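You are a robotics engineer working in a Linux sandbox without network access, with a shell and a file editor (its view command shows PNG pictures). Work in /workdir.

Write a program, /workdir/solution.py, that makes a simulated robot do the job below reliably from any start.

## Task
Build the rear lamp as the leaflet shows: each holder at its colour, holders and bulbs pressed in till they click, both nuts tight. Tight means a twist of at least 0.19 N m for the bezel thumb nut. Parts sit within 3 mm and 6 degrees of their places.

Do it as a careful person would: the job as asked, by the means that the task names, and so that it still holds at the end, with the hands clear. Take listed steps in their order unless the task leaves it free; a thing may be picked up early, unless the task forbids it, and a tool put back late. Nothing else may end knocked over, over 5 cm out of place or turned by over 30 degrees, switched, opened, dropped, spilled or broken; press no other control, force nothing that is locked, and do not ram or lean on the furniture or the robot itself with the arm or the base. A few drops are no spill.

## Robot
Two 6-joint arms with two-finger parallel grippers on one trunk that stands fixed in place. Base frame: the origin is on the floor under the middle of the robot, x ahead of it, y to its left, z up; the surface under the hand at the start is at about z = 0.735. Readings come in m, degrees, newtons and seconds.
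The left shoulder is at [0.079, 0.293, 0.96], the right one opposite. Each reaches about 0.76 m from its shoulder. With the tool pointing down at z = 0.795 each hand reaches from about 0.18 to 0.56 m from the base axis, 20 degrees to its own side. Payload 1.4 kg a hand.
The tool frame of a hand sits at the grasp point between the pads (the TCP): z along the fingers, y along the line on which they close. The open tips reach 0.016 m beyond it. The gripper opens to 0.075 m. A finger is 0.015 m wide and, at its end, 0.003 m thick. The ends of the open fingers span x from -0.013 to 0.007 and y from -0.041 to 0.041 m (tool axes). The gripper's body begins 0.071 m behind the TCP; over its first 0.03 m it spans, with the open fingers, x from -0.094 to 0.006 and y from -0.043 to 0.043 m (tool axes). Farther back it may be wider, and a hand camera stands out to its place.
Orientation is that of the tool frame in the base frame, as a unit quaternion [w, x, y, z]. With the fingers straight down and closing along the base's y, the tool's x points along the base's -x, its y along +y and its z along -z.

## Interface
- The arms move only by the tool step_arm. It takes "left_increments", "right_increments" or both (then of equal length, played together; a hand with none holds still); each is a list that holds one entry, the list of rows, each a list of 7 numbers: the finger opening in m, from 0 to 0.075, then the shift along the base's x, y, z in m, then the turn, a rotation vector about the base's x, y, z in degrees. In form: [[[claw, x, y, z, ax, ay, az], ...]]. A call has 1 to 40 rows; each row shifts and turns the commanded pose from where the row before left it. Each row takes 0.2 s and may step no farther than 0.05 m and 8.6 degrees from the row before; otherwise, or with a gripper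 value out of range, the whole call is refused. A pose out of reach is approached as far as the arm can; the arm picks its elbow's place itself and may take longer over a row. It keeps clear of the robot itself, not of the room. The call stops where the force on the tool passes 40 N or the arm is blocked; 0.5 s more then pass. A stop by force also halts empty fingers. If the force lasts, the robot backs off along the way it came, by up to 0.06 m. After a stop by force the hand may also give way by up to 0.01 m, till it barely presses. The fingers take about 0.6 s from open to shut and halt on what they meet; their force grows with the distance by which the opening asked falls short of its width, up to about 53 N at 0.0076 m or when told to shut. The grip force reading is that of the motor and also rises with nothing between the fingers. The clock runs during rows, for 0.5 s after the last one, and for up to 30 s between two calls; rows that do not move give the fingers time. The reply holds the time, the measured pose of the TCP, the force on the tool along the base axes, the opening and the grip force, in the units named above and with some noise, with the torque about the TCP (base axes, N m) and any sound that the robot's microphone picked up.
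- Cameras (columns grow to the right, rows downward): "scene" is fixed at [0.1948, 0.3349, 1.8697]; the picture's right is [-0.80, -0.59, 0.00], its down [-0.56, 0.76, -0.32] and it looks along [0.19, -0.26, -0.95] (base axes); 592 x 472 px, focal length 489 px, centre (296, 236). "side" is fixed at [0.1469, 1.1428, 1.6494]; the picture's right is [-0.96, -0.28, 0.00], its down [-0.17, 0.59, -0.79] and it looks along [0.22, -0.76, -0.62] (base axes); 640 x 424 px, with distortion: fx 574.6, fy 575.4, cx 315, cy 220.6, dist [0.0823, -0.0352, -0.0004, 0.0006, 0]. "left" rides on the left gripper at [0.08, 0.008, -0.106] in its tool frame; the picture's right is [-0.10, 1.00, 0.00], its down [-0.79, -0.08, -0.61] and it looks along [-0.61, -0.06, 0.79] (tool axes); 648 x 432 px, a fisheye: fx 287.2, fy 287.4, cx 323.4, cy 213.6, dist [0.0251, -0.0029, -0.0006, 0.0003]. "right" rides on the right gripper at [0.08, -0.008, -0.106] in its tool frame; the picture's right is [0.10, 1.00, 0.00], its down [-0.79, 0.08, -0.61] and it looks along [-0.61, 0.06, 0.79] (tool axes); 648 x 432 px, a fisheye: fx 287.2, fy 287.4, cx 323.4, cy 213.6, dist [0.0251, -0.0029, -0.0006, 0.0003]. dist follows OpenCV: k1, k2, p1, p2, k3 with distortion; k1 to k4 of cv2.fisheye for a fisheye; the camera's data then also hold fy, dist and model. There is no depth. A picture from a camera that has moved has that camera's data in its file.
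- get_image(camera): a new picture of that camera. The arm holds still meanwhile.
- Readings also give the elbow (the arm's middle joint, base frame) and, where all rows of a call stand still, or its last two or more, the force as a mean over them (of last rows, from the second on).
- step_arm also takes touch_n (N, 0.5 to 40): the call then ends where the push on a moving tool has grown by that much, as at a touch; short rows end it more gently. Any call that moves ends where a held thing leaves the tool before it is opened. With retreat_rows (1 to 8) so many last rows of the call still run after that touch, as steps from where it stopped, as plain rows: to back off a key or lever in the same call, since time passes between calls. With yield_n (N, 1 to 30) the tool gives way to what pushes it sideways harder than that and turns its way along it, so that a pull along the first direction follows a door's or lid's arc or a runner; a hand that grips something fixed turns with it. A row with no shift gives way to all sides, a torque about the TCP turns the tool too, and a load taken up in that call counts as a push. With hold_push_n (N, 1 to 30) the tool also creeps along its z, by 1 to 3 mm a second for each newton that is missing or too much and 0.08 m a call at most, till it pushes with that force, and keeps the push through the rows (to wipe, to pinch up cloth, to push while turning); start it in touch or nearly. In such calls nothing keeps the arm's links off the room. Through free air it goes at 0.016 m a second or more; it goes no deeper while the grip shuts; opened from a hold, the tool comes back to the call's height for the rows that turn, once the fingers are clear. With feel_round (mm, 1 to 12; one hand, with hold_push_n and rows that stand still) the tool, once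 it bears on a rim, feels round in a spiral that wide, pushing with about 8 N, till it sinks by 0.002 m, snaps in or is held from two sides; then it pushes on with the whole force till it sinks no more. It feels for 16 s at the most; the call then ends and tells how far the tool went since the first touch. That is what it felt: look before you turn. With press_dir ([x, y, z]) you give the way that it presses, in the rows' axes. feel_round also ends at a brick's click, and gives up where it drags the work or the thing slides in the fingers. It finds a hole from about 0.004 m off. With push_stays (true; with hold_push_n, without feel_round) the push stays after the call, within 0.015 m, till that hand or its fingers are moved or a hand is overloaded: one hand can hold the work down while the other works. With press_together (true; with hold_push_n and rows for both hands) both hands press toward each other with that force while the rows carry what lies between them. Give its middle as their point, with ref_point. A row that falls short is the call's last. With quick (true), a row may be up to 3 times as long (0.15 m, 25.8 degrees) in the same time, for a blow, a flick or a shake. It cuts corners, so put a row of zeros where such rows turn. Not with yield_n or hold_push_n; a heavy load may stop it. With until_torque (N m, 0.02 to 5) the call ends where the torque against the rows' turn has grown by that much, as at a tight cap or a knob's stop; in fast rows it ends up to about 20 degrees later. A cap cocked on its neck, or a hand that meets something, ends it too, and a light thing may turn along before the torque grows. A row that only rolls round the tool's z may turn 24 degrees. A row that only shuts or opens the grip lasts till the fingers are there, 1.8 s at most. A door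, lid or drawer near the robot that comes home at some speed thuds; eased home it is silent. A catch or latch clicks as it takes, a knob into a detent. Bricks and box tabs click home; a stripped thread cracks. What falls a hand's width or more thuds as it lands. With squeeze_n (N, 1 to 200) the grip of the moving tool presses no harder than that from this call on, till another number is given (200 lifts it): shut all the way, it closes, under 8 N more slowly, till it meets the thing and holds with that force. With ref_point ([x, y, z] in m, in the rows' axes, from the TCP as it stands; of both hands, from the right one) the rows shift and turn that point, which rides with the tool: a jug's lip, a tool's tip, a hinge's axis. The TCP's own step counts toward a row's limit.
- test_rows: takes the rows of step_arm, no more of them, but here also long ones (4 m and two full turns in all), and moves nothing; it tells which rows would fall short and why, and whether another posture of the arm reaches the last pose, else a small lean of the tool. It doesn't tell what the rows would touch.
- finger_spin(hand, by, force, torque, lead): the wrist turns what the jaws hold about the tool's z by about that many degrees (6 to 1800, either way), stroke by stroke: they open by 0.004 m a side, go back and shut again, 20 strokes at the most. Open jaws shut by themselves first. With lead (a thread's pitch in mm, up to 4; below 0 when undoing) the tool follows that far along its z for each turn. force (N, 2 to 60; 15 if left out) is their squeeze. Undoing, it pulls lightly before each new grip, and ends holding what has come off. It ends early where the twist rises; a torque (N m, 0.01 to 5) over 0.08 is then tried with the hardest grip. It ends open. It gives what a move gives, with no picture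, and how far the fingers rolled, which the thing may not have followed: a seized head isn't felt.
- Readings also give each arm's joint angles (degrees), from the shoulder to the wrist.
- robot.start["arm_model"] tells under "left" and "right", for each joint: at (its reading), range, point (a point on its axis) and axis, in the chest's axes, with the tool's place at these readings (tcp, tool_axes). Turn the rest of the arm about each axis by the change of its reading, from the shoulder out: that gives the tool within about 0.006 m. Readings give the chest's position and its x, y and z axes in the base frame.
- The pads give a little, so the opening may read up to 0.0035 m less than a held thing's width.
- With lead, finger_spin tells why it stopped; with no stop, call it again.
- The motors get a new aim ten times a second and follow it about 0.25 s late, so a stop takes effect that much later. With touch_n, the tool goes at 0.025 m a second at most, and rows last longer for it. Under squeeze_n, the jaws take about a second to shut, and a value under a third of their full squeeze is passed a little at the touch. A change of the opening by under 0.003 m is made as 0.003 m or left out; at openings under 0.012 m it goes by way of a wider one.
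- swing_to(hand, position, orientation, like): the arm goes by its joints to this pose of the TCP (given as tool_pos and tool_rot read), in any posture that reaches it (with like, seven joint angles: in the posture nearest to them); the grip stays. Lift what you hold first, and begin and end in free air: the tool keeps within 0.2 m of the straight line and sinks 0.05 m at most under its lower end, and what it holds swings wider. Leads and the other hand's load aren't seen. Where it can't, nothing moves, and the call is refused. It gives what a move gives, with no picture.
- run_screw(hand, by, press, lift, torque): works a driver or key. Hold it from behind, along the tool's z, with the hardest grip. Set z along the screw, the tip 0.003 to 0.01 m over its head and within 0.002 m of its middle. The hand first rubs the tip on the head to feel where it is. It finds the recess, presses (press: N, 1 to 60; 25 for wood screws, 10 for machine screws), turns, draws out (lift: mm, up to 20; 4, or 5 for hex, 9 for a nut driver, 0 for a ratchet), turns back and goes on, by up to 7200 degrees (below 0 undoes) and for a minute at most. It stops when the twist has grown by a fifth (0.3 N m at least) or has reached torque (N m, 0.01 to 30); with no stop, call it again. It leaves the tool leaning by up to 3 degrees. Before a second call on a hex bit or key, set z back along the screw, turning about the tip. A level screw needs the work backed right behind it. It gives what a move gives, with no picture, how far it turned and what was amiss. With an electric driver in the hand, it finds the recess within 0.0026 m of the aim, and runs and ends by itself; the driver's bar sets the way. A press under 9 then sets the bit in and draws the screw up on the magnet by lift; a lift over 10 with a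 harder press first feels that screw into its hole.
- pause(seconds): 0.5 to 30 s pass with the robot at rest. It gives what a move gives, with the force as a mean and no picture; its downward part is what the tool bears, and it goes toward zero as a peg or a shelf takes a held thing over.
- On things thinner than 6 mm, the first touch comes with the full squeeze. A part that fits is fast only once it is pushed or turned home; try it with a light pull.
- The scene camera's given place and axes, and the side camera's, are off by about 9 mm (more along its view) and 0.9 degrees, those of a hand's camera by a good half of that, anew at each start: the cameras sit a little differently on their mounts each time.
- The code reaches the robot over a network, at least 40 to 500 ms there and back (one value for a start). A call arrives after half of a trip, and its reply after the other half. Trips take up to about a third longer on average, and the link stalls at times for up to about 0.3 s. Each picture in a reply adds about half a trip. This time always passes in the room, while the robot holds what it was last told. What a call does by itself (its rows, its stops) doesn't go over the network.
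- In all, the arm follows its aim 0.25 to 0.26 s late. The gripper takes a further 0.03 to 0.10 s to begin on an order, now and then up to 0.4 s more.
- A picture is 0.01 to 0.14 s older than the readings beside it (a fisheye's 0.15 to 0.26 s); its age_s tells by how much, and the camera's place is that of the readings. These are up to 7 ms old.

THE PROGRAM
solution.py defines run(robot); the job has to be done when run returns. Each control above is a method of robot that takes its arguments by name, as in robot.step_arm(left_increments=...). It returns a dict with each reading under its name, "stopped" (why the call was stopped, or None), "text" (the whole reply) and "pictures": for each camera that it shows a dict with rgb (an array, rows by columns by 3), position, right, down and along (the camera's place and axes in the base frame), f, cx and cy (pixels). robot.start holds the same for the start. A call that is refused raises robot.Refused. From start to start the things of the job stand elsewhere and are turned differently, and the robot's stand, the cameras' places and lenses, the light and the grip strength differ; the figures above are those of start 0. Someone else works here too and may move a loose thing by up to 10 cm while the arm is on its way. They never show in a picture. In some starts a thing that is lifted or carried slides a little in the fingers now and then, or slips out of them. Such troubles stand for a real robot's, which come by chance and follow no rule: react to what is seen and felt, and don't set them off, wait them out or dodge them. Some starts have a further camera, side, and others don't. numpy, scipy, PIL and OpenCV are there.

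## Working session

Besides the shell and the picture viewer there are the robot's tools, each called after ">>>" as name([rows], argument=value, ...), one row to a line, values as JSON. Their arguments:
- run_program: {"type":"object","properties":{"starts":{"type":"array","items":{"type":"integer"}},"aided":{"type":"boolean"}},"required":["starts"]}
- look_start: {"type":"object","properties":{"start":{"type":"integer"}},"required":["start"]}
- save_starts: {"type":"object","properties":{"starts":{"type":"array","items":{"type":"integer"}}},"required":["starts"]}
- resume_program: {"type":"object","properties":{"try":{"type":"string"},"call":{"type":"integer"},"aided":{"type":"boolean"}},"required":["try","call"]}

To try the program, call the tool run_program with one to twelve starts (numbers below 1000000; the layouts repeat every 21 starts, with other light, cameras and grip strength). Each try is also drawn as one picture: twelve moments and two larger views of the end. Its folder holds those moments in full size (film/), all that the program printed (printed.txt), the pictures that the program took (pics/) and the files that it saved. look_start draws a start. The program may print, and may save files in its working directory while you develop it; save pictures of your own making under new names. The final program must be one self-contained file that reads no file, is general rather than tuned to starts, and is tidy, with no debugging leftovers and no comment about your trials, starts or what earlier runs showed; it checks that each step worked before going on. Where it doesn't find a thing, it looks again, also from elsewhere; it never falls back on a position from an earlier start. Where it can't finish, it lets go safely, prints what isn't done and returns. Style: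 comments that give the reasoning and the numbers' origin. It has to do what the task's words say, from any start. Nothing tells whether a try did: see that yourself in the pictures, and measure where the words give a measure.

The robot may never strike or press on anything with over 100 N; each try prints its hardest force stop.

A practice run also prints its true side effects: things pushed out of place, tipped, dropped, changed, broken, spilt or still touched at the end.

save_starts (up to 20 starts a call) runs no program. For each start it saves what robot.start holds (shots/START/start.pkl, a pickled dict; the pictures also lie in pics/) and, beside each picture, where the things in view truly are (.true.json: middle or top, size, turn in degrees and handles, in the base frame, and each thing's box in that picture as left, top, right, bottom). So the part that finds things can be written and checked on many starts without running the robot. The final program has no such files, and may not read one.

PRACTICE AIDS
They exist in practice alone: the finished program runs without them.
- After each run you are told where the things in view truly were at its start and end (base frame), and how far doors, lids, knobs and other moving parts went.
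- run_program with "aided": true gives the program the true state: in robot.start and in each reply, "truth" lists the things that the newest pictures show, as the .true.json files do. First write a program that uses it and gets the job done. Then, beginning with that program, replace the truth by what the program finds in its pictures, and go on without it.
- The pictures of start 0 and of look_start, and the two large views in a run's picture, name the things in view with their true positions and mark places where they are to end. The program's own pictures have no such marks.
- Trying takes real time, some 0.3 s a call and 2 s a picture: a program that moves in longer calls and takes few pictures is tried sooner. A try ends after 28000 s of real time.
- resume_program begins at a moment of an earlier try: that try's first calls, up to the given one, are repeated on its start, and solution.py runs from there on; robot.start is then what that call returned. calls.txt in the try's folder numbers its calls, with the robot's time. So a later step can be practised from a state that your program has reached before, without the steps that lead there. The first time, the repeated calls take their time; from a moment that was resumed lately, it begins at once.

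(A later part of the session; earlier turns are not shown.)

```bash
cd /workdir && cat src/p5b_parts.py src/p6_rig.py
```

```text
# Tints against the table's: middle, direction of the long axis (degrees), long and short spread.
PAINTS = {"table": ((-0.01, 0), 0, 0.04, 0.04), "wood": ((0.375, -0.18), -60, 0.07, 0.028),
          "grey": ((0.18, 0.08), -63, 0.08, 0.04), "orange": ((0.71, -0.75), -75, 0.28, 0.09),
          "red": ((1.2, 0.02), 0, 0.27, 0.13), "blue": ((-0.18, 0.62), 0, 0.12, 0.13),
          "brass": ((0.32, -0.5), -72, 0.18, 0.055), "amber": ((0.62, -0.14), -45, 0.16, 0.1)}
PAINT_OF = {"white": "grey", "clear": "grey", ("lens", "amber"): "orange"}


def paint_of(sort):
    return list(PAINTS).index(PAINT_OF.get(sort) or PAINT_OF.get(sort[1], sort[1]))


def paint_maps(view):
    """For each paint, the chance that a pixel shows it (0 to 255)."""
    if "paints" not in view.cache:
        tints = cv2.GaussianBlur(view.tints(), (0, 0), 0.8)
        odds = []
        for middle, way, *sd in PAINTS.values():
            d = (tints - np.float32(middle)) @ np.float32(turn(2, way * DEG)[:2, :2] / sd)
            odds.append(1 / np.square(np.square(1 + (d[..., 0] ** 2 + d[..., 1] ** 2) / 6)) / np.float32(np.sqrt(np.prod(sd))))
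        view.cache["paints"] = (255 * np.array(odds) / (sum(odds) + 0.01)).astype(np.uint8)
    return view.cache["paints"]


def blank_out(view, bodies):
    """Takes the grey furniture out of a view's grey paint, so that grey parts stand out, and the
    leaflet, which has pictures of all the parts, out of the view altogether."""
    rows, cols = view.rgb.shape[:2]
    rays = view.ray(grid(np.arange(0, rows, 2) + 0.5, np.arange(0, cols, 2) + 0.5)[:, ::-1])
    for body in bodies:
        if body.shape.grey:
            met = np.any([box.met_by(body.pose.into(view.camera.p), rays @ body.pose.R)
                          for box in body.shape.solids if isinstance(box, Box)], 0)
            layer = view.open_pixels() if body.shape is LEAFLET else paint_maps(view)[list(PAINTS).index("grey")]
            layer *= np.kron(~met.reshape(rows // 2, -1), np.ones((2, 2), bool))


def room_distance(points, bodies, reach=15 * MM):
    """Distance of points to the table, or to the nearest body that is within reach of them."""
    x, y, z = (np.ascontiguousarray(points[..., i]) for i in range(3))
    gap, low, high = z - TABLE, np.array([x.min(), y.min(), z.min()]) if x.size else 0, [x.max(), y.max(), z.max()] if x.size else 0
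    for body in bodies:
        middle, radius = body.middle, body.shape.radius
        if np.linalg.norm(middle - np.clip(middle, low, high)) < radius + np.max(reach):
            near = (x - middle[0]) ** 2 + (y - middle[1]) ** 2 + (z - middle[2]) ** 2 < (radius + reach) ** 2
            gap[near] = np.minimum(gap[near], body.distance(points[near]))
    return gap


class Votes:
    """Cells of space over the table, each with the share of views that show each paint there."""
    CELL = 4 * MM

    def __init__(self, views, xs, ys, top=56 * MM):
        axes = np.arange(*xs, self.CELL), np.arange(*ys, self.CELL), TABLE + np.arange(6 * MM, top, 1.5 * self.CELL)
        self.size, self.cells = tuple(map(len, axes)), grid(*axes)
        votes, self.weight = np.zeros((len(PAINTS), len(self.cells)), np.float32), np.zeros(len(self.cells), np.float32)
        for view in views:
            reach = np.linalg.norm(self.cells - view.camera.p, axis=1)
            near = np.nonzero(reach < 0.34)[0]
            uv = view.project(self.cells[near])
            shown = sample(view.open_pixels(), uv, cv2.INTER_NEAREST) > 0
            near, (col, row) = near[shown], np.round(uv[shown]).astype(int).T
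            votes[:, near] += paint_maps(view)[:, row, col] / 255 * (0.2 / reach[near]) ** 2
            self.weight[near] += (0.2 / reach[near]) ** 2
        self.share = votes / (self.weight + 0.3)

    def peaks(self, sort, bodies, count):
        """Places where a part of this sort may be, likeliest first."""
        kind, share = KINDS[sort[0]], self.share[paint_of(sort)].reshape(self.size)
        blur = kind.width / 4 / self.CELL
        share = ndimage.gaussian_filter(share, (blur, blur, 0)) - ndimage.gaussian_filter(share, (2.5 * blur, 2.5 * blur, 0))
        some = share > 0.02
        height = room_distance(self.cells[some.ravel()], bodies)
        share[some] *= np.exp(-0.5 * ((height - min(kind.width, kind.length) / 2) / (7 * MM)) ** 2)
        tops = np.nonzero(((share == ndimage.maximum_filter(share, (5, 5, 9))) & (share > 0.03)).ravel())[0]
        places = self.cells[tops[np.argsort(-share.ravel()[tops])]]
        return list(places[unclaimed(places, bodies)][:count])


def within(points, xs, ys):
    return (points[..., 0] > xs[0]) & (points[..., 0] < xs[1]) & (points[..., 1] > ys[0]) & (points[..., 1] < ys[1])


def unclaimed(points, bodies):
    """Which of the points are not where a known part already is."""
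    free = np.ones(len(points), bool)
    for part in [body for body in bodies if isinstance(body, Part)]:
        free &= np.linalg.norm((points - part.middle)[:, :2], axis=1) > part.kind.width / 2 + 4 * MM
    return free


def views_of(views, point, radius, count=7):
    """The nearest views that show a ball round the point."""
    ball = point + radius * np.r_[np.eye(3), -np.eye(3)[:2]]
    ranked = sorted((np.linalg.norm(view.camera.p - point) / (view.sees(ball).mean() ** 2 + 1e-3), i) for i, view in enumerate(views))
    return [views[i] for reach, i in ranked[:count] if reach < FARTHEST]


def unrest(kind, poses, bodies):
    """By how much a part at these poses sinks into things, or lacks support to some side."""
    skin = poses.out(kind.skin)
    gap = room_distance(skin, bodies)
    out = turn(2, np.arange(8) * np.pi / 4)[..., 0] @ np.swapaxes(skin - poses.out(kind.middle[None]), -1, -2)
    return np.maximum(-gap.min(-1), np.where(out > -3 * MM, gap[..., None, :], 1).min(-1).max(-1))


def likely_poses(views, sort, centre, bodies, count=3):
    """Tries a part in every direction and at every shift within reach against the pictures'
    edges and paints. A small shift only slides its outline, so each view is scored once."""
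    kind, frames = KINDS[sort[0]], directions(14 * DEG)
    shifts = grid(span(15 * MM, 1.5 * MM), span(15 * MM, 1.5 * MM), span(10 * MM, 2 * MM))
    score = np.zeros((len(frames), len(shifts)), np.float32)
    for view in views:
        toward = unit(view.camera.p - centre) @ frames
        R = frames @ turn(2, np.arctan2(toward[:, 1], toward[:, 0]))
        outline = kind.outlines[np.round(np.arccos(np.clip(toward[:, 2], -1, 1)) / np.pi * 36).astype(int)]
        pose = Pose(centre - R @ kind.middle, R)
        uv, normal = view.across(pose.out(outline[..., :3]).reshape(-1, 3), (outline[..., 3:] @ np.swapaxes(R, 1, 2)).reshape(-1, 3))
        way = np.round(np.arctan2(normal[:, 1], normal[:, 0]) * 8 / np.pi).astype(int).reshape(len(R), -1) % 8
        slide = np.round(view.project(centre + shifts) - view.project(centre)).astype(int)
        low, size, pad = slide.min(0), np.ptp(slide, axis=0) + 1, 200
        shown = view.open_pixels()
        maps = np.concatenate([view.edge_maps(), paint_maps(view)[None, paint_of(sort)]]) * shown + 60 * (1 - shown)
        windows = np.lib.stride_tricks.sliding_window_view(np.pad(maps, ((0, 0), (pad, pad), (pad, pad)), constant_values=60), size[::-1], (1, 2))
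        for layer, pixels, weight in ((way, uv.reshape(len(R), -1, 2), 0.7), (8, view.project(pose.out(kind.core)), 0.3)):
            corner = np.clip(np.round(pixels).astype(int) + low + pad, 0, np.array(windows.shape[2:0:-1]) - 1)
            total = windows[layer, corner[..., 1], corner[..., 0]].sum(1, dtype=np.uint16)
            score += total[:, slide[:, 1] - low[1], slide[:, 0] - low[0]] * np.float32(weight / 255 / pixels.shape[1] / len(views))
    best = np.argpartition(-score, 6, axis=1)[:, :6].ravel()
    which = np.repeat(np.arange(len(frames)), 6)
    poses = Pose(centre + shifts[best] - frames[which] @ kind.middle, frames[which])
    score = score[which, best] - 0.015 * np.maximum(unrest(kind, poses, bodies) / MM - 2.5, 0)
    score += usualness(poses.axis)
    found = []
    for k in np.argsort(-score):
        if score[k] < max(0.2, score.max() - 0.06) or len(found) == count:
            break
        if all(angle_between(poses[k].axis, pose.axis) > 40 * DEG for pose in found):
            found.append(poses[k])
    return found


def paint_share(views, part, others):
    """How much of what shows of the part has its paint."""
    points, shares = part.pose.out(part.kind.core), []
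    for view in views:
        shown = view.sees(points)
        for body in others:
            shown &= ~body.hides(points, view.camera.p)
        shares += list(sample(paint_maps(view)[paint_of(part.sort)], view.project(points[shown])) / 255)
    return np.mean(shares) if shares else 0.0


FIXED = VIEW_SD / 100
# The least rating at which a part is believed: about midway between those of real parts and of
# their look-alikes, such as the housing's coloured rings.
PRESENT = {"holder": 0.55, "cup": 0.48, "bulb": 0.41, "lens": 0.45, "nut": 0.45}


def rating(views, part, others):
    """How well the pictures bear out the part at its pose, by its edges and its paint (0 to 1)."""
    return agreement(views, part, others)[0] ** 0.7 * paint_share(views, part, others) ** 0.3


def usualness(axis):
    """Parts mostly stand, often lie, and are hardly ever upside down."""
    return 0.02 * axis[..., 2] + 0.02 * (axis[..., 2] > 0.9)


def refine(views, part, others, resting=False):
    """Fits a part to the views, which stay as they were, and rates the result. One that rests
    squarely on something keeps its height and tilt, and is the likelier for it."""
    tools = [view.tool for view in views]
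    part.expect(*(([3 * MM, 3 * MM, 0.2 * MM], [0.2 * DEG, 0.2 * DEG, 8 * DEG]) if resting else ([3 * MM] * 3, [6 * DEG] * 3)))
    fit(views, [part], others, (3, 2), view_sd=VIEW_SD / 2)
    merit = rating(views, part, others) + usualness(part.pose.axis) + 0.06 * resting
    for view, tool in zip(views, tools):
        view.put(tool)
    return merit - 0.04 * max(abs(unrest(part.kind, part.pose, others)) / MM - 1.2, 0)


def at_rest(kind, pose, bodies):
    """The pose set square on what is under it, standing or lying, if it is near such a rest."""
    tilt = min((0, kind.lies, np.pi), key=lambda tilt: abs(np.arccos(np.clip(pose.axis[2], -1, 1)) - tilt))
    R, pivot = turn(2, np.arctan2(*pose.axis[1::-1])) @ turn(1, tilt), EZ * kind.grips[0]
    heights = span(6 * MM, 0.4 * MM)[:, None] * EZ
    poses = Pose(pose.out(pivot) - R @ pivot + heights, np.tile(R, (len(heights), 1, 1)))
    wobble = np.abs(unrest(kind, poses, bodies))
    return poses[wobble.argmin()] if wobble.min() < 1 * MM and angle_between(R[:, 2], pose.axis) < 25 * DEG else None


def candidates(views, sort, pose, others):
    """The part fitted freely from this pose and, where it can, set square: (merit, part) for each."""
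    free = Part(sort, pose)
    found = [(refine(views, free, others), free)]
    square = at_rest(free.kind, pose, others) or at_rest(free.kind, free.pose, others)
    if square:
        part = Part(sort, square)
        found.append((refine(views, part, others, True), part))
    for merit, part in found: part.merit = merit   #D
    return found


def rack_places(kind, bodies):
    """The poses in which parts of this kind stand in the rack's holes."""
    y, z = {"holder": (RAILS[0][0], 9.8), "bulb": (RAILS[1][0], 7.5)}.get(kind.name, (None, None))
    return [body.pose @ flat(x * MM, y * MM, z * MM) for body in bodies if body.shape is RACK and z for x in RACK_HOLES]


def standing_bulbs(views, bodies, xs, ys, count=5):
    """Poses in which a bulb may stand on the rack or the board. A clear one takes on the colour of
    the wood there, so it is its round outline that is looked for."""
    radius, poses = 12.15 * MM, []
    for body in [body for body in bodies if body.shape in (RACK, BOARD)]:
        cells = grid(span(0.15, 2 * MM), span(0.088, 2 * MM), [0])
        tops = np.max([top * MM * (body.shape.distance(cells + EZ * (top - 1) * MM) < 0) for top in (BOARD_TOP, *(top for _, top in RAILS))], 0)
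        feet = body.pose.out(cells + EZ * (tops[:, None] - 1.7 * MM))
        centres, total, weight = feet + EZ * KINDS["bulb"].grips[0], np.zeros(len(cells)), np.full(len(cells), 1.0)
        wanted = within(feet, xs, ys) & unclaimed(feet, bodies)
        for view in views:
            near = np.nonzero(wanted & (np.linalg.norm(centres - view.camera.p, axis=1) < 0.26))[0]
            near = near[view.sees(centres[near], radius)]
            toward = unit(view.camera.p - centres[near])
            across = unit(np.cross(toward, EX + EY / 3))
            angles = np.arange(16)[:, None, None] * np.pi / 8
            rim = view.project(centres[near] + radius * (np.cos(angles) * across + np.sin(angles) * np.cross(toward, across)))
            total[near] += np.sqrt(view.edge_support(rim, rim - view.project(centres[near]))).mean(0)
            weight[near] += 1
        score = (total / weight).reshape(151, -1)
        score = np.where(score == ndimage.maximum_filter(score, 9), score, 0).ravel()
        poses += [(score[k], Pose(feet[k])) for k in np.argsort(-score)[:count] if score[k] > 0]
    standing_bulbs.log = [(round(float(s), 2), (p.p * 1000).round()) for s, p in sorted(poses, key=lambda p: -p[0])]   #D
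    return [pose for _, pose in sorted(poses, key=lambda p: -p[0])[:count]]


def find_parts(views, wanted, bodies, xs, ys, hints=()):
    """The wanted parts (sort: number) that show within the bounds, beside the known bodies.
    Besides the places that the paints point to, the hints' poses and the rack's holes are tried."""
    for view in views:
        blank_out(view, bodies)
    votes, found = Votes(views, xs, ys), []
    for kind in dict.fromkeys(KINDS[name] for name, _ in wanted):
        rated, known = [], bodies + found
        for sort in [sort for sort in wanted if sort[0] == kind.name and wanted[sort] > 0]:
            poses = rack_places(kind, bodies) + [hint.pose for hint in hints if hint.sort == sort]
            poses += standing_bulbs(views, known, xs, ys) if sort == ("bulb", "clear") else []
            tries = [(pose.out(kind.middle), pose) for pose in poses]
            tries = [(centre, pose) for centre, pose in tries if within(centre, xs, ys)]
            for centre, given in tries + [(centre, None) for centre in votes.peaks(sort, known, 2 * wanted[sort] + 2)]:
                near, others = views_of(views, centre, kind.width / 2), [b for b in known if b.distance(centre) < 0.06]
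                for pose in [] if len(near) < 2 else [given] if given else likely_poses(near, sort, centre, others):
                    rated += candidates(near, sort, pose, others)
        find_parts.log = getattr(find_parts, "log", [])[-300:] + [p for _, p in rated]   #D
        for merit, part in sorted(rated, key=lambda r: -r[0]):
            crowded = any(part.crowds(other) for other in bodies + found if isinstance(other, Part))
            if merit > PRESENT[kind.name] and not crowded and sum(p.sort == part.sort for p in found) < wanted[part.sort]:
                found.append(part)
    return found


def find_table_ends(views):
    """How far to the right and to the left the table has been seen. A wall stands at its right
    end, and a bench beyond its left one."""
    ys = span(0.95, 4 * MM)
    cells, table = grid(np.arange(0.25, 0.7, 0.01), ys, [TABLE]), False
    for view in views:
        uv = view.project(cells)
        table |= (sample(paint_maps(view)[0] * view.open_pixels(), uv) > 200) & (np.linalg.norm(cells - view.camera.p, axis=1) < 0.7)
    ys = ys[table.reshape(-1, len(ys)).mean(0) > 0.25]
    return np.array([ys.min(), ys.max()])


def find_leaflet(views, bezel):
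    """The leaflet stands behind the bezel, and hides a strip of the table that is as wide as itself."""
    votes = Votes(views, (bezel.pose.p[0] - 0.05, bezel.pose.p[0] + 0.26), (bezel.pose.p[1] - 0.45, bezel.pose.p[1] + 0.45), 7 * MM)
    table, found = votes.share[0].reshape(votes.size[:2]), []
    cells = grid(span(0.12, Votes.CELL), span(0.26, Votes.CELL), [0]).reshape(61, -1, 3)
    for yaw in -np.pi / 2 + span(16 * DEG, 1 * DEG):
        along, behind = np.abs(cells @ turn(2, yaw)[:, 0]), cells @ turn(2, yaw)[:, 1]
        hidden = (along < 0.21) & (behind > 0) & (behind < 0.03)
        around = (along < 0.235) & (behind > -0.012) & (behind < 0.03) & ~hidden
        score = cv2.filter2D(table, -1, np.float32(around / around.sum() - 2 * hidden / hidden.sum()), borderType=cv2.BORDER_CONSTANT)
        score[:20] = score[-12:] = -1
        found.append((score.max(), flat(*votes.cells[score.argmax(), :2], TABLE, yaw)))
    return Body(LEAFLET, max(found, key=lambda f: f[0])[1].shifted(EX * 7 * MM))       # the cells lie 6 mm up


# ----------------------------------------------------------------------------------------------
# Moving. Poses are true ones; the arm's model turns them into what the motors have to read.
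# ----------------------------------------------------------------------------------------------

WIDE = 0.075
STIFFNESS = np.array([80, 80, 80, 10, 10, 10])      # of the joints, N m per rad: their lag under a known push


class Rig:
    def __init__(self, robot):
        self.robot, self.reply, self.clicks = robot, robot.start, 0
        self.arms = {hand: Arm(hand) for hand in HANDS}
        self.mount = dict(RECKONED_MOUNT)
        self.aim = {hand: self.reading(hand) for hand in HANDS}       # the commanded poses
        self.drift = {hand: np.zeros(6) for hand in HANDS}            # the model's error just here
        self.opening = {hand: WIDE for hand in HANDS}

    def reading(self, hand):
        turned = Rotation.from_quat(np.roll(self.reply[hand + "_tool_rot"], -1))
        return Pose(self.reply[hand + "_tool_pos"], turned.as_matrix())

    def joints(self, hand):
        return self.arms[hand].inverse(self.reading(hand))

    def tool(self, hand):
        return self.arms[hand].true_pose(self.joints(hand)).nudged(self.drift[hand])

    def lag(self, hand):
        return self.arms[hand].inverse(self.aim[hand]) - self.joints(hand)

    def width(self, hand):
        return self.reply[hand + "_gripper_width"]

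    def force(self, hand):
        return np.array(self.reply.get(hand + "_mean force") or self.reply[hand + "_force"])

    def look(self, hand):
        """A picture is older than its pose, so it only counts once the arm has come to rest."""
        for _ in range(3):
            before = self.reading(hand)
            picture = self.call("get_image", camera=hand)["pictures"][hand]
            if np.linalg.norm(self.reading(hand).p - before.p) < 0.4 * MM:
                break
            log("still moving", self.reading(hand).minus(before) / s6)   #D
        return View(picture, self.arms[hand], self.mount[hand], self.width(hand))

    def trust(self, view):
        """Moves from here on start at the place where this view was found to be."""
        self.drift[view.arm.hand] = view.tool.minus(view.reckoned())

    def call(self, control, **arguments):
        try:
            reply = getattr(self.robot, control)(**arguments)
        except self.robot.Refused as refusal:
            raise Trouble(f"{control} was refused: {refusal}")
        dbg.heard(reply, control)   #D
        self.reply = {**{key: value for key, value in self.reply.items() if "mean" not in key}, **reply}
        self.clicks += sum(line.startswith("heard") and ("snap" in line or "click" in line) for line in reply["text"].split("\n"))
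        return reply

    def play(self, paths, **options):
        """Sends the hands through lists of commanded poses. Returns why they stopped, or None."""
        longest = max(map(len, paths.values()))
        for first in range(0, longest, 40):
            rows, passed = {}, {hand: [self.aim[hand]] for hand in paths}
            for hand, path in paths.items():
                passed[hand] += [path[min(i, len(path) - 1)] for i in range(first, min(first + 40, longest))]
                steps = [b.minus(a) for a, b in zip(passed[hand], passed[hand][1:])]
                rows[hand + "_increments"] = [[[self.opening[hand], *map(float, s[:3]), *map(float, s[3:] / DEG)] for s in steps]]
            stopped = self.call("step_arm", **rows, **options)["stopped"]
            for hand in paths:          # a stop sets the command back to where the tool is
                self.aim[hand] = self.reading(hand) if stopped else passed[hand][-1]
            if stopped:
                return stopped
        return None

    def run(self, paths, **options):
        """As play, for moves that nothing should stop."""
        stopped = self.play(paths, **options)
        if stopped:
            raise Trouble(f"a move was stopped ({stopped})")

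    def joint_path(self, hand, goals, pace=0.035):
        """Commanded poses along straight lines in joint space, within a row's limits."""
        arm, path = self.arms[hand], []
        q = arm.inverse(self.aim[hand])
        for goal in goals:
            fine = arm.forward(np.linspace(q, goal, 21))
            fastest = max(np.linalg.norm(np.diff(fine.p, axis=0), axis=1).max() / pace,
                          np.linalg.norm(logm(fine.R[1:] @ np.swapaxes(fine.R[:-1], 1, 2)), axis=1).max() / (230 * DEG * pace))
            path += [arm.forward(x) for x in np.linspace(q, goal, int(20 * fastest) + 2)[1:]]
            path, q = path + path[-1:], goal           # a row of rest keeps the lagging arm from cutting the corner
        return path

    def go(self, hand, *poses, pace=0.035):
        """A move through free air."""
        arm = self.arms[hand]
        self.drift[hand] = np.zeros(6)
        path = self.joint_path(hand, [arm.joints_for(pose) for pose in poses], pace)
        self.run({hand: path + path[-1:]})
        if np.abs(self.lag(hand)).max() > 3 * DEG:     # more than friction: the robot has reset its command
            log("aim lost", hand, self.lag(hand) / DEG)   #D
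            self.aim[hand] = self.reading(hand)

    def command_for(self, hand, pose, lag):
        arm = self.arms[hand]
        return arm.forward(arm.joints_for(pose.nudged(-self.drift[hand])) + lag)

    def line(self, hand, goal, pace=0.01):
        """Takes the tool straight to the goal. Friction keeps each joint behind its command by
        about as much as on the last move, provided that it goes on the same way."""
        lag = self.lag(hand)
        path = [self.command_for(hand, pose, lag) for pose in between(self.tool(hand), goal, pace)]
        self.run({hand: path + path[-1:]})

    def push(self, hand, pose, lag, newtons, point):
        """Leads the tool to this pose and pushes down through this point. The joints are springs,
        so each is commanded past its place by its own share of the load."""
        _, pivots, axes = self.arms[hand].chain(self.joints(hand))
        wind = np.sum(axes * np.cross(point - pivots, -EZ * newtons), -1) / STIFFNESS
        path = between(self.aim[hand], self.command_for(hand, pose, lag + wind), 4 * MM)
        return self.play({hand: path + path[-1:] * 2})

    def set_fingers(self, hand, opening, **options):
        self.opening[hand] = float(np.clip(opening, 0, WIDE))
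        self.play({hand: [self.aim[hand]] * 3}, **options)


def between(start, goal, pace):
    """Even steps from one pose to another; a turn counts as if on a lever of 0.27 m."""
    step = goal.minus(start)
    n = int(max(np.linalg.norm(step[:3]), np.linalg.norm(step[3:]) * 0.27) / pace) + 1
    return [start.nudged(step * (i + 1) / n) for i in range(n)]
```

```bash
cd /workdir && cat src/p7_plan.py src/p8_eyes.py
```

```text
# ----------------------------------------------------------------------------------------------
# Planning: what the hand would touch, ways through the room, places to look from, and grips
# ----------------------------------------------------------------------------------------------

TIP = FINGER[1, 2]


def hand_balls(opening):
    """Centres (tool frame) and radii of balls that cover the hand. The margin that they
    include grows from nothing at the fingertips to 5 mm at the body."""
    balls = []
    for z in (15.5, 13, 9, 4, -1, -6, -12, -19, -27, -36, -46, -58):
        back = np.interp(-z, [-15.5, -13.7, 41.2, 66], [-5.5, -6.7, -54.6, -77])
        thick = np.interp(-z, [-15.5, 11.8, 53.2, 66], [2.7, 7.5, 24.8, 30])
        radius, step = np.interp(-z, [-6, 6, 50], [0, 1, 4]), np.interp(-z, [-6, 50], [4.5, 12])
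        balls += [(x, side * (opening / 2 / MM + y), z, radius) for side in (-1, 1)
                  for x in np.linspace(back, 6.7, int((6.7 - back) / step) + 2) for y in np.linspace(0, thick, int(thick / 12) + 2)]
    balls += [(x, y, -78, 20) for x, y in grid(np.linspace(-82, -6, 5), np.linspace(-38, 38, 5))]
    balls += [(x, y, -108, 32) for x, y in grid([-68, -20], [-26, 26])]
    balls += [(80, 0, -106, 29), (50, 0, -125, 20), (22, 0, -125, 20), (-44, 0, -160, 55)]      # camera, its stalk, wrist
    balls = np.array(balls) * MM
    return balls[:, :3], balls[:, 3]


class Room:
    """Everything that the arms have to keep clear of."""
    DECK_EDGE, DECK_TOP = 0.17, 0.87          # the robot's own deck juts over the table's front edge

    def __init__(self):
        self.bodies, self.ends = [], np.array([-0.55, 0.55])

    def others(self, *without):
        return [body for body in self.bodies if body not in without]

    def distance(self, points, without=(), reach=15 * MM):
        x, y, z = np.moveaxis(points, -1, 0)
        walls = np.minimum(np.minimum(y - self.ends[0], self.ends[1] + 0.03 - y), np.maximum(x - self.DECK_EDGE, z - self.DECK_TOP))
        return np.minimum(walls, room_distance(points, self.others(*without), reach))

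    def clearance(self, arm, poses, opening, load=(), without=()):
        """How near hand, forearm and load (points in the tool frame) come to anything at each pose."""
        centres, radii = hand_balls(opening)
        joints = arm.chain(arm.joints_for(poses))[1]
        points = np.concatenate([poses.out(np.r_[centres, np.reshape(load, (-1, 3))]), joints[:, 2:4], joints[:, 2:4].mean(1, keepdims=True)], 1)
        radii = np.r_[radii, np.zeros(len(load)), [0.055] * 3]
        return np.minimum((self.distance(points, without, radii + 20 * MM) - radii).min(-1), 20 * MM)

    def strain(self, arm, poses, opening, without=()):
        """What speaks against each pose (about 1 for a small flaw): little clearance, a joint
        near its limit, a leaning tool. Infinite where it is out of reach or something is in the way."""
        slack, tilt, side = arm.slack(poses) / DEG, np.arccos(np.clip(-poses.axis[:, 2], -1, 1)) / DEG, np.abs(poses.R[:, 2, 1])
        cost = np.where((slack > 0) & (tilt < 66) & (side < 0.67), np.maximum(2 - slack / 7, 0) ** 2 + (tilt / 45) ** 2 + 3 * side, np.inf)
        some = np.isfinite(cost)
        if some.any():
            cost[some] += tightness(self.clearance(arm, poses[some], opening, without=without))
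        return cost


def tightness(gap):
    return np.where(gap > -1 * MM, np.maximum(2 - gap / (2 * MM), 0) ** 2, np.inf)


def lowest(poses, opening, load=()):
    """Height over the table of the lowest point of hand and load."""
    centres, radii = hand_balls(opening)
    return (poses.out(np.r_[centres, np.reshape(load, (-1, 3))])[..., 2] - np.r_[radii, np.zeros(len(load))]).min(-1) - TABLE


def stack(poses):
    return Pose([pose.p for pose in poses], [pose.R for pose in poses])


OVER_PARTS = 65 * MM            # clears every loose part, also one that has been moved unseen


def route(room, arm, start, goal, opening, load=()):
    """Poses that lead clear from start to goal: up, across, and down, as low as will do."""
    ends = stack([start, goal])
    low, need = lowest(ends, opening, load), min(15 * MM, room.clearance(arm, ends, opening, load).min() - 2 * MM)
    for height, pull in sorted(grid(OVER_PARTS + np.array([0, 0.03, 0.06, 0.1, 0.15]), [0, 0.015, 0.05, 0.12]).tolist(), key=sum):
        inward = unit((arm.base - ends.p) * [1, 1, 0]) * np.clip(arm.distance(ends.p) - 0.27, 0, pull)[:, None]
        raised = ends.shifted(EZ * np.maximum(height - low, 0)[:, None] + inward)
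        stops = stack([start, raised[0], raised[1], goal])
        if arm.slack(raised).min() < min(0, arm.slack(ends).min() - 1e-3):
            continue
        q = arm.joints_for(stops)
        legs = [arm.true_pose(np.linspace(a, b, int(np.abs(b - a).max() / (2.5 * DEG)) + 4)) for a, b in zip(q, q[1:])]
        if lowest(legs[1], opening, load).min() > OVER_PARTS - 10 * MM and all(room.clearance(arm, leg, opening, load).min() > need for leg in legs):
            return [stops[i] for i in (1, 2, 3) if i == 3 or np.abs(q[i] - q[i - 1]).max() > 0.2 * DEG and (i == 1 or np.abs(q[3] - q[2]).max() > 0.2 * DEG)]
    raise NoWay("there is no clear way for the arm")


def viewpoints(room, arm, point, count, seen_from=()):
    """Tool poses from which the camera sees the point from near by, and from other sides than
    those it has been seen from."""
    heading, tilt, sight, distance = grid(arm.bearing(point) + span(100 * DEG, 25 * DEG), np.arange(-20, 56, 15) * DEG,
                                          np.array([10, 24, 42]) * DEG, [0.18, 0.21, 0.26]).T
    R = lean(heading, tilt)
    toward = -(R @ turn(1, -sight))[..., 2]                # sight: angle from the fingers' direction, away from the camera
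    poses = Pose(point + toward * distance[:, None] - R @ RECKONED_MOUNT[arm.hand].p, R)
    cost = distance / 0.05 + (sight > 0.6) + np.abs(heading - arm.bearing(point)) * 0.4 + np.maximum(0.75 - toward[:, 2], 0) * 10
    usable = (arm.slack(poses) > 12 * DEG) & (lowest(poses, WIDE) > OVER_PARTS + 5 * MM)
    if usable.any():
        usable[usable] = room.clearance(arm, poses[usable], WIDE) > 18 * MM
    sameness = lambda direction: 5 * np.exp(-(angle_between(toward, direction) / (30 * DEG)) ** 2)
    cost, chosen = np.where(usable, cost, np.inf) + sum(sameness(eye - point) for eye in seen_from), []
    while len(chosen) < count and np.isfinite(cost.min()):
        chosen.append(cost.argmin())
        cost += sameness(toward[chosen[-1]])
        cost[chosen[-1]] = np.inf
    return [poses[k] for k in sorted(chosen, key=lambda k: heading[k])]


def way_out(pose):
    """The direction, as near upward as can be, in which open fingers slide off what is between them."""
    return unit(EZ - pose.R[..., 1] * pose.R[..., 2, 1, None])


def grips(point, bite, headings, leans):
    """Tool poses (body frame) that close on a point, with the fingertips `bite` beyond it."""
    R = lean(*grid(headings, leans).T)
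    return Pose(point - R[..., 2] * (TIP - bite), R)


def taking(room, arm, body, holds, width):
    """The cost of taking the body with each of the holds, and the opening to come with."""
    poses, options = body.pose @ holds, []
    for play, price in ((11 * MM, 0), (7 * MM, 0.7), (4 * MM, 2.5)):
        options.append(room.strain(arm, poses, min(width + play, WIDE)) + price)
    cost, some = np.min(options, 0), np.isfinite(np.min(options, 0))
    if some.any():
        cost[some] += tightness(room.clearance(arm, poses[some], width, without=[body]) + 2 * MM)
    return cost, np.minimum(width + np.array([11, 7, 4])[np.argmin(options, 0)] * MM, WIDE)


def way_is_clear(room, arm, pose, opening, without=()):
    """Whether the hand can come down to this pose, no nearer to anything than it is at the end."""
    poses = stack([pose.shifted(way_out(pose) * rise * MM) for rise in (0, 4, 8, 13, 19, 26, 34, 43, 55)])
    gap = room.clearance(arm, poses, opening, without=without)
    return gap.min() > min(gap[0], 3 * MM) - 1 * MM and arm.slack(poses).min() > -1e-9


def placing(room, arm, places, hold, width, without=(), extra=0):
    """The best of the places (poses of the body) for a hand with this hold, and its cost."""
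    poses = places @ hold
    cost = room.strain(arm, poses, min(width + LET_GO, WIDE), without) + extra
    for k in np.argsort(cost)[:6]:
        if np.isfinite(cost[k]) and way_is_clear(room, arm, poses[k], min(width + LET_GO, WIDE), without):
            return cost[k], places[k]
    return np.inf, None


LET_GO = 8 * MM                 # by this much the fingers open to leave a part
SPINS = np.arange(-180, 180, 15) * DEG


def spun(pose):
    """A round part's pose, turned every way about its axis."""
    return pose @ Pose(np.zeros((len(SPINS), 3)), turn(2, SPINS))


def free_spot(room, arms, without=()):
    """A bare place on the table that these arms reach easily."""
    spots = grid(np.arange(0.25, 0.5, 0.015), span(0.48, 0.015), [TABLE + 0.005])
    free = np.min([body.distance(spots) for body in room.others(*without)] + [spots[:, 1] - room.ends[0] - 0.08], 0)
    far = np.max([np.abs(arm.distance(spots) - 0.31) for arm in arms], 0)
    return spots[np.argmin(np.maximum(0.09 - free, 0) ** 2 * 4 + far ** 2 + (free < 0.04))] - EZ * 0.005


class Grip:
    """How a hand takes a body: the tool's pose in the body's frame, the body's width there, and the
    opening to come with. `final` tells whether a part can go into the lamp in this grip."""

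    def __init__(self, hand, hold, width, opening, final=False):
        self.hand, self.hold, self.width, self.opening, self.final = hand, hold, width, opening, final


# The most that the tool may lean while a part goes home: presses need the force in line with the
# wrist, and a nut is turned about the tool's z. A bulb can also be stood loosely in its holder.
MOST_LEAN = {"holder": 11 * DEG, "bulb": 11 * DEG, "cup": 46 * DEG, "lens": 46 * DEG, "nut": 0.1 * DEG}


def can_finish(arm, kind, seat):
    """Whether the arm reaches a seat with the tool upright; for a nut, all through the wrist's strokes."""
    slack = arm.slack(spun(seat) @ grips(EZ * kind.grips[0], kind.bite, [0], [0])[0])
    return np.mean(slack > 5 * DEG) > (0.55 if kind.name == "nut" else 0)


def relay_spot(room, arms, arm, part, seat):
    """Where this arm can set a part down for the arm that will finish with it."""
    able = [other for other in arms if can_finish(other, part.kind, seat)] or [arm]
    return free_spot(room, [arm, arm if arm in able else able[0]], [part])


def plan_grip(room, arms, part, seat, lay_price):
    """The best next grip on a part: one that serves at its seat too, else one that brings it to a
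    bare place on the table, standing if it can, where it can be taken anew."""
    kind, least, best = part.kind, np.inf, None
    part.pose = Pose(part.pose.p, turn(2, np.arctan2(*part.pose.axis[1::-1])) @ turn(1, np.arccos(np.clip(part.pose.axis[2], -1, 1))))
    leans, headings = np.arange(-180, 180, 5) * DEG, np.arange(0, 360, 10) * DEG
    styles = [(0, kind.grips[0], kind.bite), (1, kind.grips[0], 3 * MM)] + [(1.5, height, 4.5 * MM) for height in kind.grips[1:]]
    for arm in sorted(arms, key=lambda arm: arm.distance(part.pose.p)):
        spot = relay_spot(room, arms, arm, part, seat)
        for odd, height, bite in styles:
            if odd >= least:
                continue
            holds, width, final = grips(EZ * height, bite, headings, leans), kind.width_at(height), height == kind.grips[0]
            cost, opening = taking(room, arm, part, holds, width)
            cost = (cost + odd).reshape(len(headings), len(leans))
            for j in np.argsort(cost.min(0)):
                usable = [i * len(leans) + j for i in np.argsort(cost[:, j])[:4] if cost[i, j] < least]
                k = next((k for k in usable if way_is_clear(room, arm, part.pose @ holds[k], opening[k])), None)
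                if k is not None:
                    grip = Grip(arm.hand, holds[k], width, opening[k], final)
                    total = cost.flat[k] + plan_place(room, arm, part, grip, seat, spot, lay_price, least - cost.flat[k])[0]
                    if total < least:
                        least, best = total, grip
    if best is None:
        raise Trouble(f"the fingers cannot get at the {part}")
    log("grip", best.hand, "cost", least, "tilt", np.arccos(-(part.pose @ best.hold).axis[2]) / DEG, "opening", best.opening / MM)   #D
    return best


def plan_place(room, arm, part, grip, seat, spot, lay_price, limit=np.inf, leeway=0):
    """Where this grip best brings the part: the cost, the purpose, and the part's pose there."""
    square = Pose(R=turn(2, np.arctan2(grip.hold.R[0, 1], grip.hold.R[1, 1])))      # the closing line along the part's y
    hold, best = square @ grip.hold, (np.inf, None, None)
    for purpose, price, places, extra in destinations(room, arm, part, grip.final, seat, spot, np.arctan2(hold.axis[0], -hold.axis[2]), lay_price, leeway):
        if price < min(limit, best[0]):
            cost, place = placing(room, arm, places, hold, grip.width, [part], extra)
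            if price + cost < best[0]:
                best = price + cost, purpose, place @ square
    return best


def destinations(room, arm, part, final, seat, spot, leaning, lay_price, leeway):
    """Where a hold with this lean can bring a part: purpose, its price, the poses, their own prices."""
    kind = part.kind
    if final and abs(leaning) < MOST_LEAN[kind.name] + leeway and (kind.name != "nut" or can_finish(arm, kind, seat)):
        roll = wrap(spun(seat).yaw - arm.bearing(seat.p))
        yield "home", abs(leaning), spun(seat), roll ** 2 * (kind.name == "nut")
    elif final and kind.name == "bulb" and abs(leaning) < 66 * DEG:
        yield "loose", 1.5 + (leaning < 0), spun(seat), 0       # leaning backward, the globe hides the holder
    # The hand can lean by some 40 degrees either way before it meets the table, which is hardly enough
    # to stand up a lying part. Let go a little askew, the part rights itself: it would topple at 25.
    for askew in np.array([0, 6, 12]) * DEG if kind.name != "bulb" and abs(leaning) < 66 * DEG else ():
        R = turn(2, SPINS) @ turn(1, np.sign(leaning) * askew)
        yield "stand", 2.5 + 20 * leeway + (askew / (9 * DEG)) ** 2, set_on(kind, spot, R), 0
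    if abs(leaning) > 25 * DEG:
        places = set_on(kind, spot, turn(2, SPINS) @ turn(1, np.sign(leaning) * kind.lies))
        toward = np.arctan2(places.axis[:, 1], places.axis[:, 0]) + np.pi
        after = places.out(EZ[None] * kind.grips[0])[:, 0], lean(toward, 40 * DEG)       # the hold that will stand it up
        after = Pose(after[0] - after[1][..., 2] * (TIP - kind.bite), after[1])
        yield "lay", lay_price + 20 * leeway, places, np.minimum(room.strain(arm, after, kind.width + LET_GO, [part]), 6) - 0.8


def set_on(kind, spot, R):
    """The poses with these axes at which a part touches the table with its middle over the spot."""
    return Pose(spot - R @ kind.middle - EZ * ((kind.skin - kind.middle) @ R[0, 2]).min(), R)


# Holds on the bezel, a plate of 5 mm: across its width, with the fingertips just over what it lies
# on, and through its two middle holes, which lets the hand lean as far as the reach needs.
ACROSS_BEZEL = grips(EZ * 2.5 * MM, 2 * MM, [0, np.pi], np.array([-7, -3, 3]) * DEG)
BY_WEB = grips(EZ * 2.5 * MM, 10 * MM, [np.pi / 2, -np.pi / 2], np.arange(0, 54, 3) * DEG)


def plan_carry(room, arms, body, holds, width, places, extra=0):
    """The best hand, hold and place for carrying a flat body: cost, grip and place."""
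    best = np.inf, None, None
    for arm in arms:
        poses, opening = body.pose @ holds, min(width + 11 * MM, WIDE)
        cost = room.strain(arm, poses.shifted(EZ * 3 * MM), opening, [body])
        for k in np.argsort(cost)[:4]:
            if cost[k] < best[0]:
                lifted = places.shifted(EZ * max(0, -lowest(places[:1] @ holds[k], width)[0]))
                total = cost[k] + room.strain(arm, (lifted @ holds[k]).shifted(EZ * 3 * MM), opening, [body]) + extra
                if total.min() < best[0]:
                    best = total.min(), Grip(arm.hand, holds[k], width, opening), lifted[total.argmin()]
    return best


def bezel_spots(room, arms, bezel):
    """Bare places on the table where the bezel can be taken across its width, and their prices."""
    x, y, yaw = grid(np.arange(0.28, 0.54, 0.02), span(0.44, 0.04), bezel.pose.yaw + span(60 * DEG, 10 * DEG)).T
    places = Pose(np.c_[x, y, np.full(len(x), TABLE)], turn(2, yaw))
    rim = places.out(grid(span(0.176, 0.022), span(0.033, 0.033), [0.005]))
    free = np.min([body.distance(rim).min(1) for body in room.others(bezel)] + [room.distance(rim + EZ * 0.04).min(1)], 0)
    free, keep = np.minimum(free, 25 * MM), np.nonzero(free > 10 * MM)[0]
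    after = np.min([room.strain(arm, (places[keep] @ ACROSS_BEZEL[k]).shifted(EZ * 4 * MM), WIDE, [bezel]) for arm in arms for k in (0, 3)], 0)
    return places[keep[after < 6]], (after + (25 * MM - free[keep]) / (10 * MM))[after < 6]


# ----------------------------------------------------------------------------------------------
# The work place: getting about in it, and keeping track of what is where
# ----------------------------------------------------------------------------------------------

OTHER = {"left": "right", "right": "left"}
PARK = {hand: Pose([0.30, 0.35 * SIDE[hand], 0.95], lean(0, 0)) for hand in HANDS}

# First views of the left hand (mirrored for the right): bearing from the shoulder, distance, height,
# heading against that bearing, tilt. They see the middle of the table while every joint takes
# several angles, and stay over it, clear of whatever stands at its ends and its back.
FIRST_VIEWS = ((-30, 0.42, 0.87, 90, -30), (-45, 0.40, 0.87, 75, 30), (-40, 0.42, 0.87, 45, 30), (-50, 0.52, 0.90, 45, 20),
               (-35, 0.38, 0.87, 30, 30), (-30, 0.54, 0.87, 30, 20), (-25, 0.50, 0.87, 0, 10), (-5, 0.38, 0.87, 30, -10),
               (0, 0.46, 0.87, -30, 10), (5, 0.48, 0.87, -90, 0))
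ACROSS = -np.pi / 2 + span(20 * DEG, 0.7 * DEG)       # long things lie roughly along the table
DEPTHS = (0.22, 0.77)                                 # the part of the table's depth that the arms reach


class Bench:
    def __init__(self, robot):
        self.rig, self.room = Rig(robot), Room()
        self.arms = self.rig.arms
        self.parked, self.housing, self.bezel = set(), None, None
        self.fitted = {}                 # body in the lamp -> its pose in the housing's frame

    def park(self, hand):
        if hand not in self.parked:
            self.travel(hand, PARK[hand], alone=False)
            self.parked.add(hand)

    def travel(self, hand, goal, load=(), alone=True):
        """Takes a hand to a pose by a clear way, with the other one out of the way."""
        if alone:
            self.park(OTHER[hand])
        self.parked.discard(hand)
        opening = self.rig.width(hand) if len(load) else max(self.rig.opening[hand], self.rig.width(hand))
        self.rig.go(hand, *route(self.room, self.arms[hand], self.rig.tool(hand), goal, opening, load))

    def first_views(self, hand):
        """Calibrates a hand's camera on its fingers, over bare table, and takes the first views."""
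        rig, arm, side = self.rig, self.arms[hand], SIDE[hand]
        place = np.array([0.27, side * 0.1, 0.86])
        rig.go(hand, Pose(place, lean(arm.bearing(place), -25 * DEG)))
        fingers, views = [], []
        for opening in (0.03, 0.055, WIDE):
            rig.set_fingers(hand, opening)
            fingers.append(rig.look(hand))
        arm.table_tint = np.median(tint(fingers[-1].smooth())[60:200, 200:450].reshape(-1, 2), 0)
        rig.mount[hand], share = calibrate_mount(fingers)
        log(hand, "mount", share, rig.mount[hand].minus(RECKONED_MOUNT[hand]) / s6)   #D
        for bearing, distance, z, heading, tilt in FIRST_VIEWS:
            place = np.r_[(arm.base + distance * turn(2, side * bearing * DEG)[:, 0])[:2], z]
            rig.go(hand, Pose(place, lean(side * (bearing + heading) * DEG, tilt * DEG)))
            views.append(rig.look(hand))
        rig.go(hand, PARK[hand])
        return views

    def survey(self):
        """Finds the furniture, calibrates the arms on it, and then finds the parts."""
        for hand in HANDS:
            self.rig.go(hand, PARK[hand])
        views = [view for hand in HANDS for view in self.first_views(hand)]
        self.parked, arms = set(HANDS), list(self.arms.values())
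        self.housing = calibrate_on_housing(views)
        for view in views:
            view.put(view.reckoned())
        self.bezel = search_flat(views, BEZEL, TABLE + BEZEL_LIES * MM, (0.5, 0.72), (-0.2, 0.2), ACROSS)
        furniture = [self.housing, self.bezel, search_flat(views, BOARD, TABLE, (0.4, 0.62), (0.2, 0.55), ACROSS),
                     search_flat(views, RACK, TABLE, (0.4, 0.62), (-0.55, -0.2), np.r_[ACROSS, ACROSS + np.pi])]
        fit(views, furniture, arms=arms, reaches=(3, 3, 2))
        rest = Body(REST, flat(*self.bezel.pose.p[:2], TABLE, self.bezel.pose.yaw))
        self.room.bodies, self.room.ends = furniture + [find_leaflet(views, self.bezel), rest], find_table_ends(views)
        log("ends", self.room.ends, [(b.pose.p * 1000, round(b.pose.yaw / DEG)) for b in self.room.bodies])   #D
        self.cover(views, (0.36, 0.69), self.room.ends + [0.09, -0.09])
        fit(views, furniture, arms=arms, reaches=(3, 2))
        log("survey", len(views), np.std([v.tool.minus(v.reckoned()) for v in views], 0) / s6, [float(round(agreement(views[::2], b)[0], 2)) for b in furniture])   #D
        self.take_stock(views, DEPTHS, self.room.ends + [0.02, -0.02])

    def cover(self, views, xs, ys, count=3):
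        """Adds views until each place within the bounds shows in several from near by."""
        spaced = lambda ends: np.linspace(*ends, int(np.ceil(np.ptp(ends) / 0.115)) + 1)
        leaflet = next(body for body in self.room.bodies if body.shape is LEAFLET)
        for point in grid(spaced(ys), spaced(xs), [TABLE + 0.02])[:, [1, 0, 2]]:
            along, behind, _ = leaflet.pose.into(point)
            if behind < -0.02 or abs(along) > 0.23:
                self.look_round(views, point, count)
        return views

    def look_round(self, views, point, count):
        arm, ball = self.arms["left" if point[1] > 0 else "right"], point + 0.03 * np.r_[np.eye(3)[:2], -np.eye(3)[:2]]
        eyes = [view.camera.p for view in views if np.linalg.norm(view.camera.p - point) < 0.27 and view.sees(ball).all()]
        for pose in viewpoints(self.room, arm, point, count - len(eyes), eyes) if len(eyes) < count else ():
            try:
                self.rig.opening[arm.hand] = WIDE
                self.travel(arm.hand, pose)
                views.append(self.rig.look(arm.hand))
            except NoWay:
                log("no way to a viewpoint", point)   #D
                continue
        return views

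    def loose(self):
        return [body for body in self.room.bodies if isinstance(body, Part) and body not in self.fitted]

    def take_stock(self, views, xs, ys):
        """Replaces what was known of the loose parts within the bounds by what the views show."""
        gone = [part for part in self.loose() if within(part.middle, xs, ys)]
        self.room.bodies = self.room.others(*gone)
        wanted = {sort: number - sum(isinstance(body, Part) and body.sort == sort for body in self.room.bodies) for sort, number in STOCK.items()}
        dbg.stock(views, self.room.bodies, wanted, xs, ys, gone, globals())   #D
        found = find_parts(views, wanted, self.room.bodies, xs, ys, gone)
        self.room.bodies += found
        for p in found: log("  found", p, p.middle * 1000, "tilt", np.arccos(p.pose.axis[2]) / DEG, "merit", p.merit, *[(p.middle - g.middle) * 1000 for g in gone if g.sort == p.sort][:1])   #D
        return found

    def register(self, views):
        """Lines fresh views up on the furniture near them, which may itself have crept a little."""
        near = [body.expect_level(1 * MM, 0.3 * DEG) for body in self.room.bodies if body.shape in (HOUSING, BOARD, RACK)
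                and any(body.distance(view.camera.p) < 0.25 for view in views)]
        near = [body for body in near if agreement(views, body, self.room.bodies)[0] > 0.15]
        if near:
            fit(views, near, self.room.bodies, (3, 2))
        self.ride()

    def ride(self):
        for body, place in self.fitted.items():
            body.pose = self.housing.pose @ place

    def search(self, centre, half):
        """Looks afresh at a square of the table."""
        xs = np.clip(centre[0] + np.array([-half, half]), *DEPTHS)
        ys = np.clip(centre[1] + np.array([-half, half]), *(self.room.ends + [0.02, -0.02]))
        views = self.look_round([], centre, 4) if half < 0.06 else self.cover([], xs + [0.04, -0.04], ys + [0.04, -0.04], 4)
        self.register(views)
        found = self.take_stock(views, xs, ys)
        for p in found[:1]: [snap(f"insp{i}", v, [p], self.room.bodies, p.middle, 50) for i, v in enumerate(views_of(views, p.middle, 0.01, 2))]   #D
        return found

    def find(self, sort, last, skip=0):
        """A loose part of this sort near the place `last`, just seen from close by. It is looked for where
        it is known to be, then round there (someone may have moved it by 0.1 m), then all over the table."""
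        for half in (0.14, 1.0, None):
            known = sorted((part for part in self.loose() if part.sort == sort), key=lambda part: np.linalg.norm(part.middle - last))
            if known:
                last = known[skip % len(known)].middle
                found = [part for part in self.search(last, 0.045) if part.sort == sort]
                if found:
                    return min(found, key=lambda part: np.linalg.norm(part.middle - last))
            if half:
                self.search(last, half)
        raise Missing(f"no {sort[1]} {sort[0]} is to be found")

    def sight(self, hand, bodies, view=None, hidden_by=()):
        """Finds from one picture where the tool is against these bodies, and how well the first shows."""
        view, others = view or self.rig.look(hand), [*self.room.bodies, *hidden_by]
        view.put(self.rig.tool(hand))
        before = self.rig.tool(hand).inv() @ bodies[0].pose   #D
        shifts = grid(span(12 * MM, 1 * MM), span(12 * MM, 1 * MM), [0])
        score = sum(support([view], body, shifts, others) for body in bodies) - 0.003 * np.linalg.norm(shifts, axis=1) / MM
        view.put(view.tool.shifted(-shifts[score.argmax()]))
        fit([view], bodies, others, (3, 2))
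        self.rig.trust(view)
        self.ride()
        share, count = agreement([view], bodies[0], others)
        log("sight", "q", view.q / DEG, share, count, "drift", self.rig.drift[hand] / s6, "moved in tool", (view.tool.inv() @ bodies[0].pose).minus(before) / s6)   #D
        snap("sight", view, [*bodies, *hidden_by], others, view.tool.out([0, 0, 0.035]), 110)   #D
        return share
```

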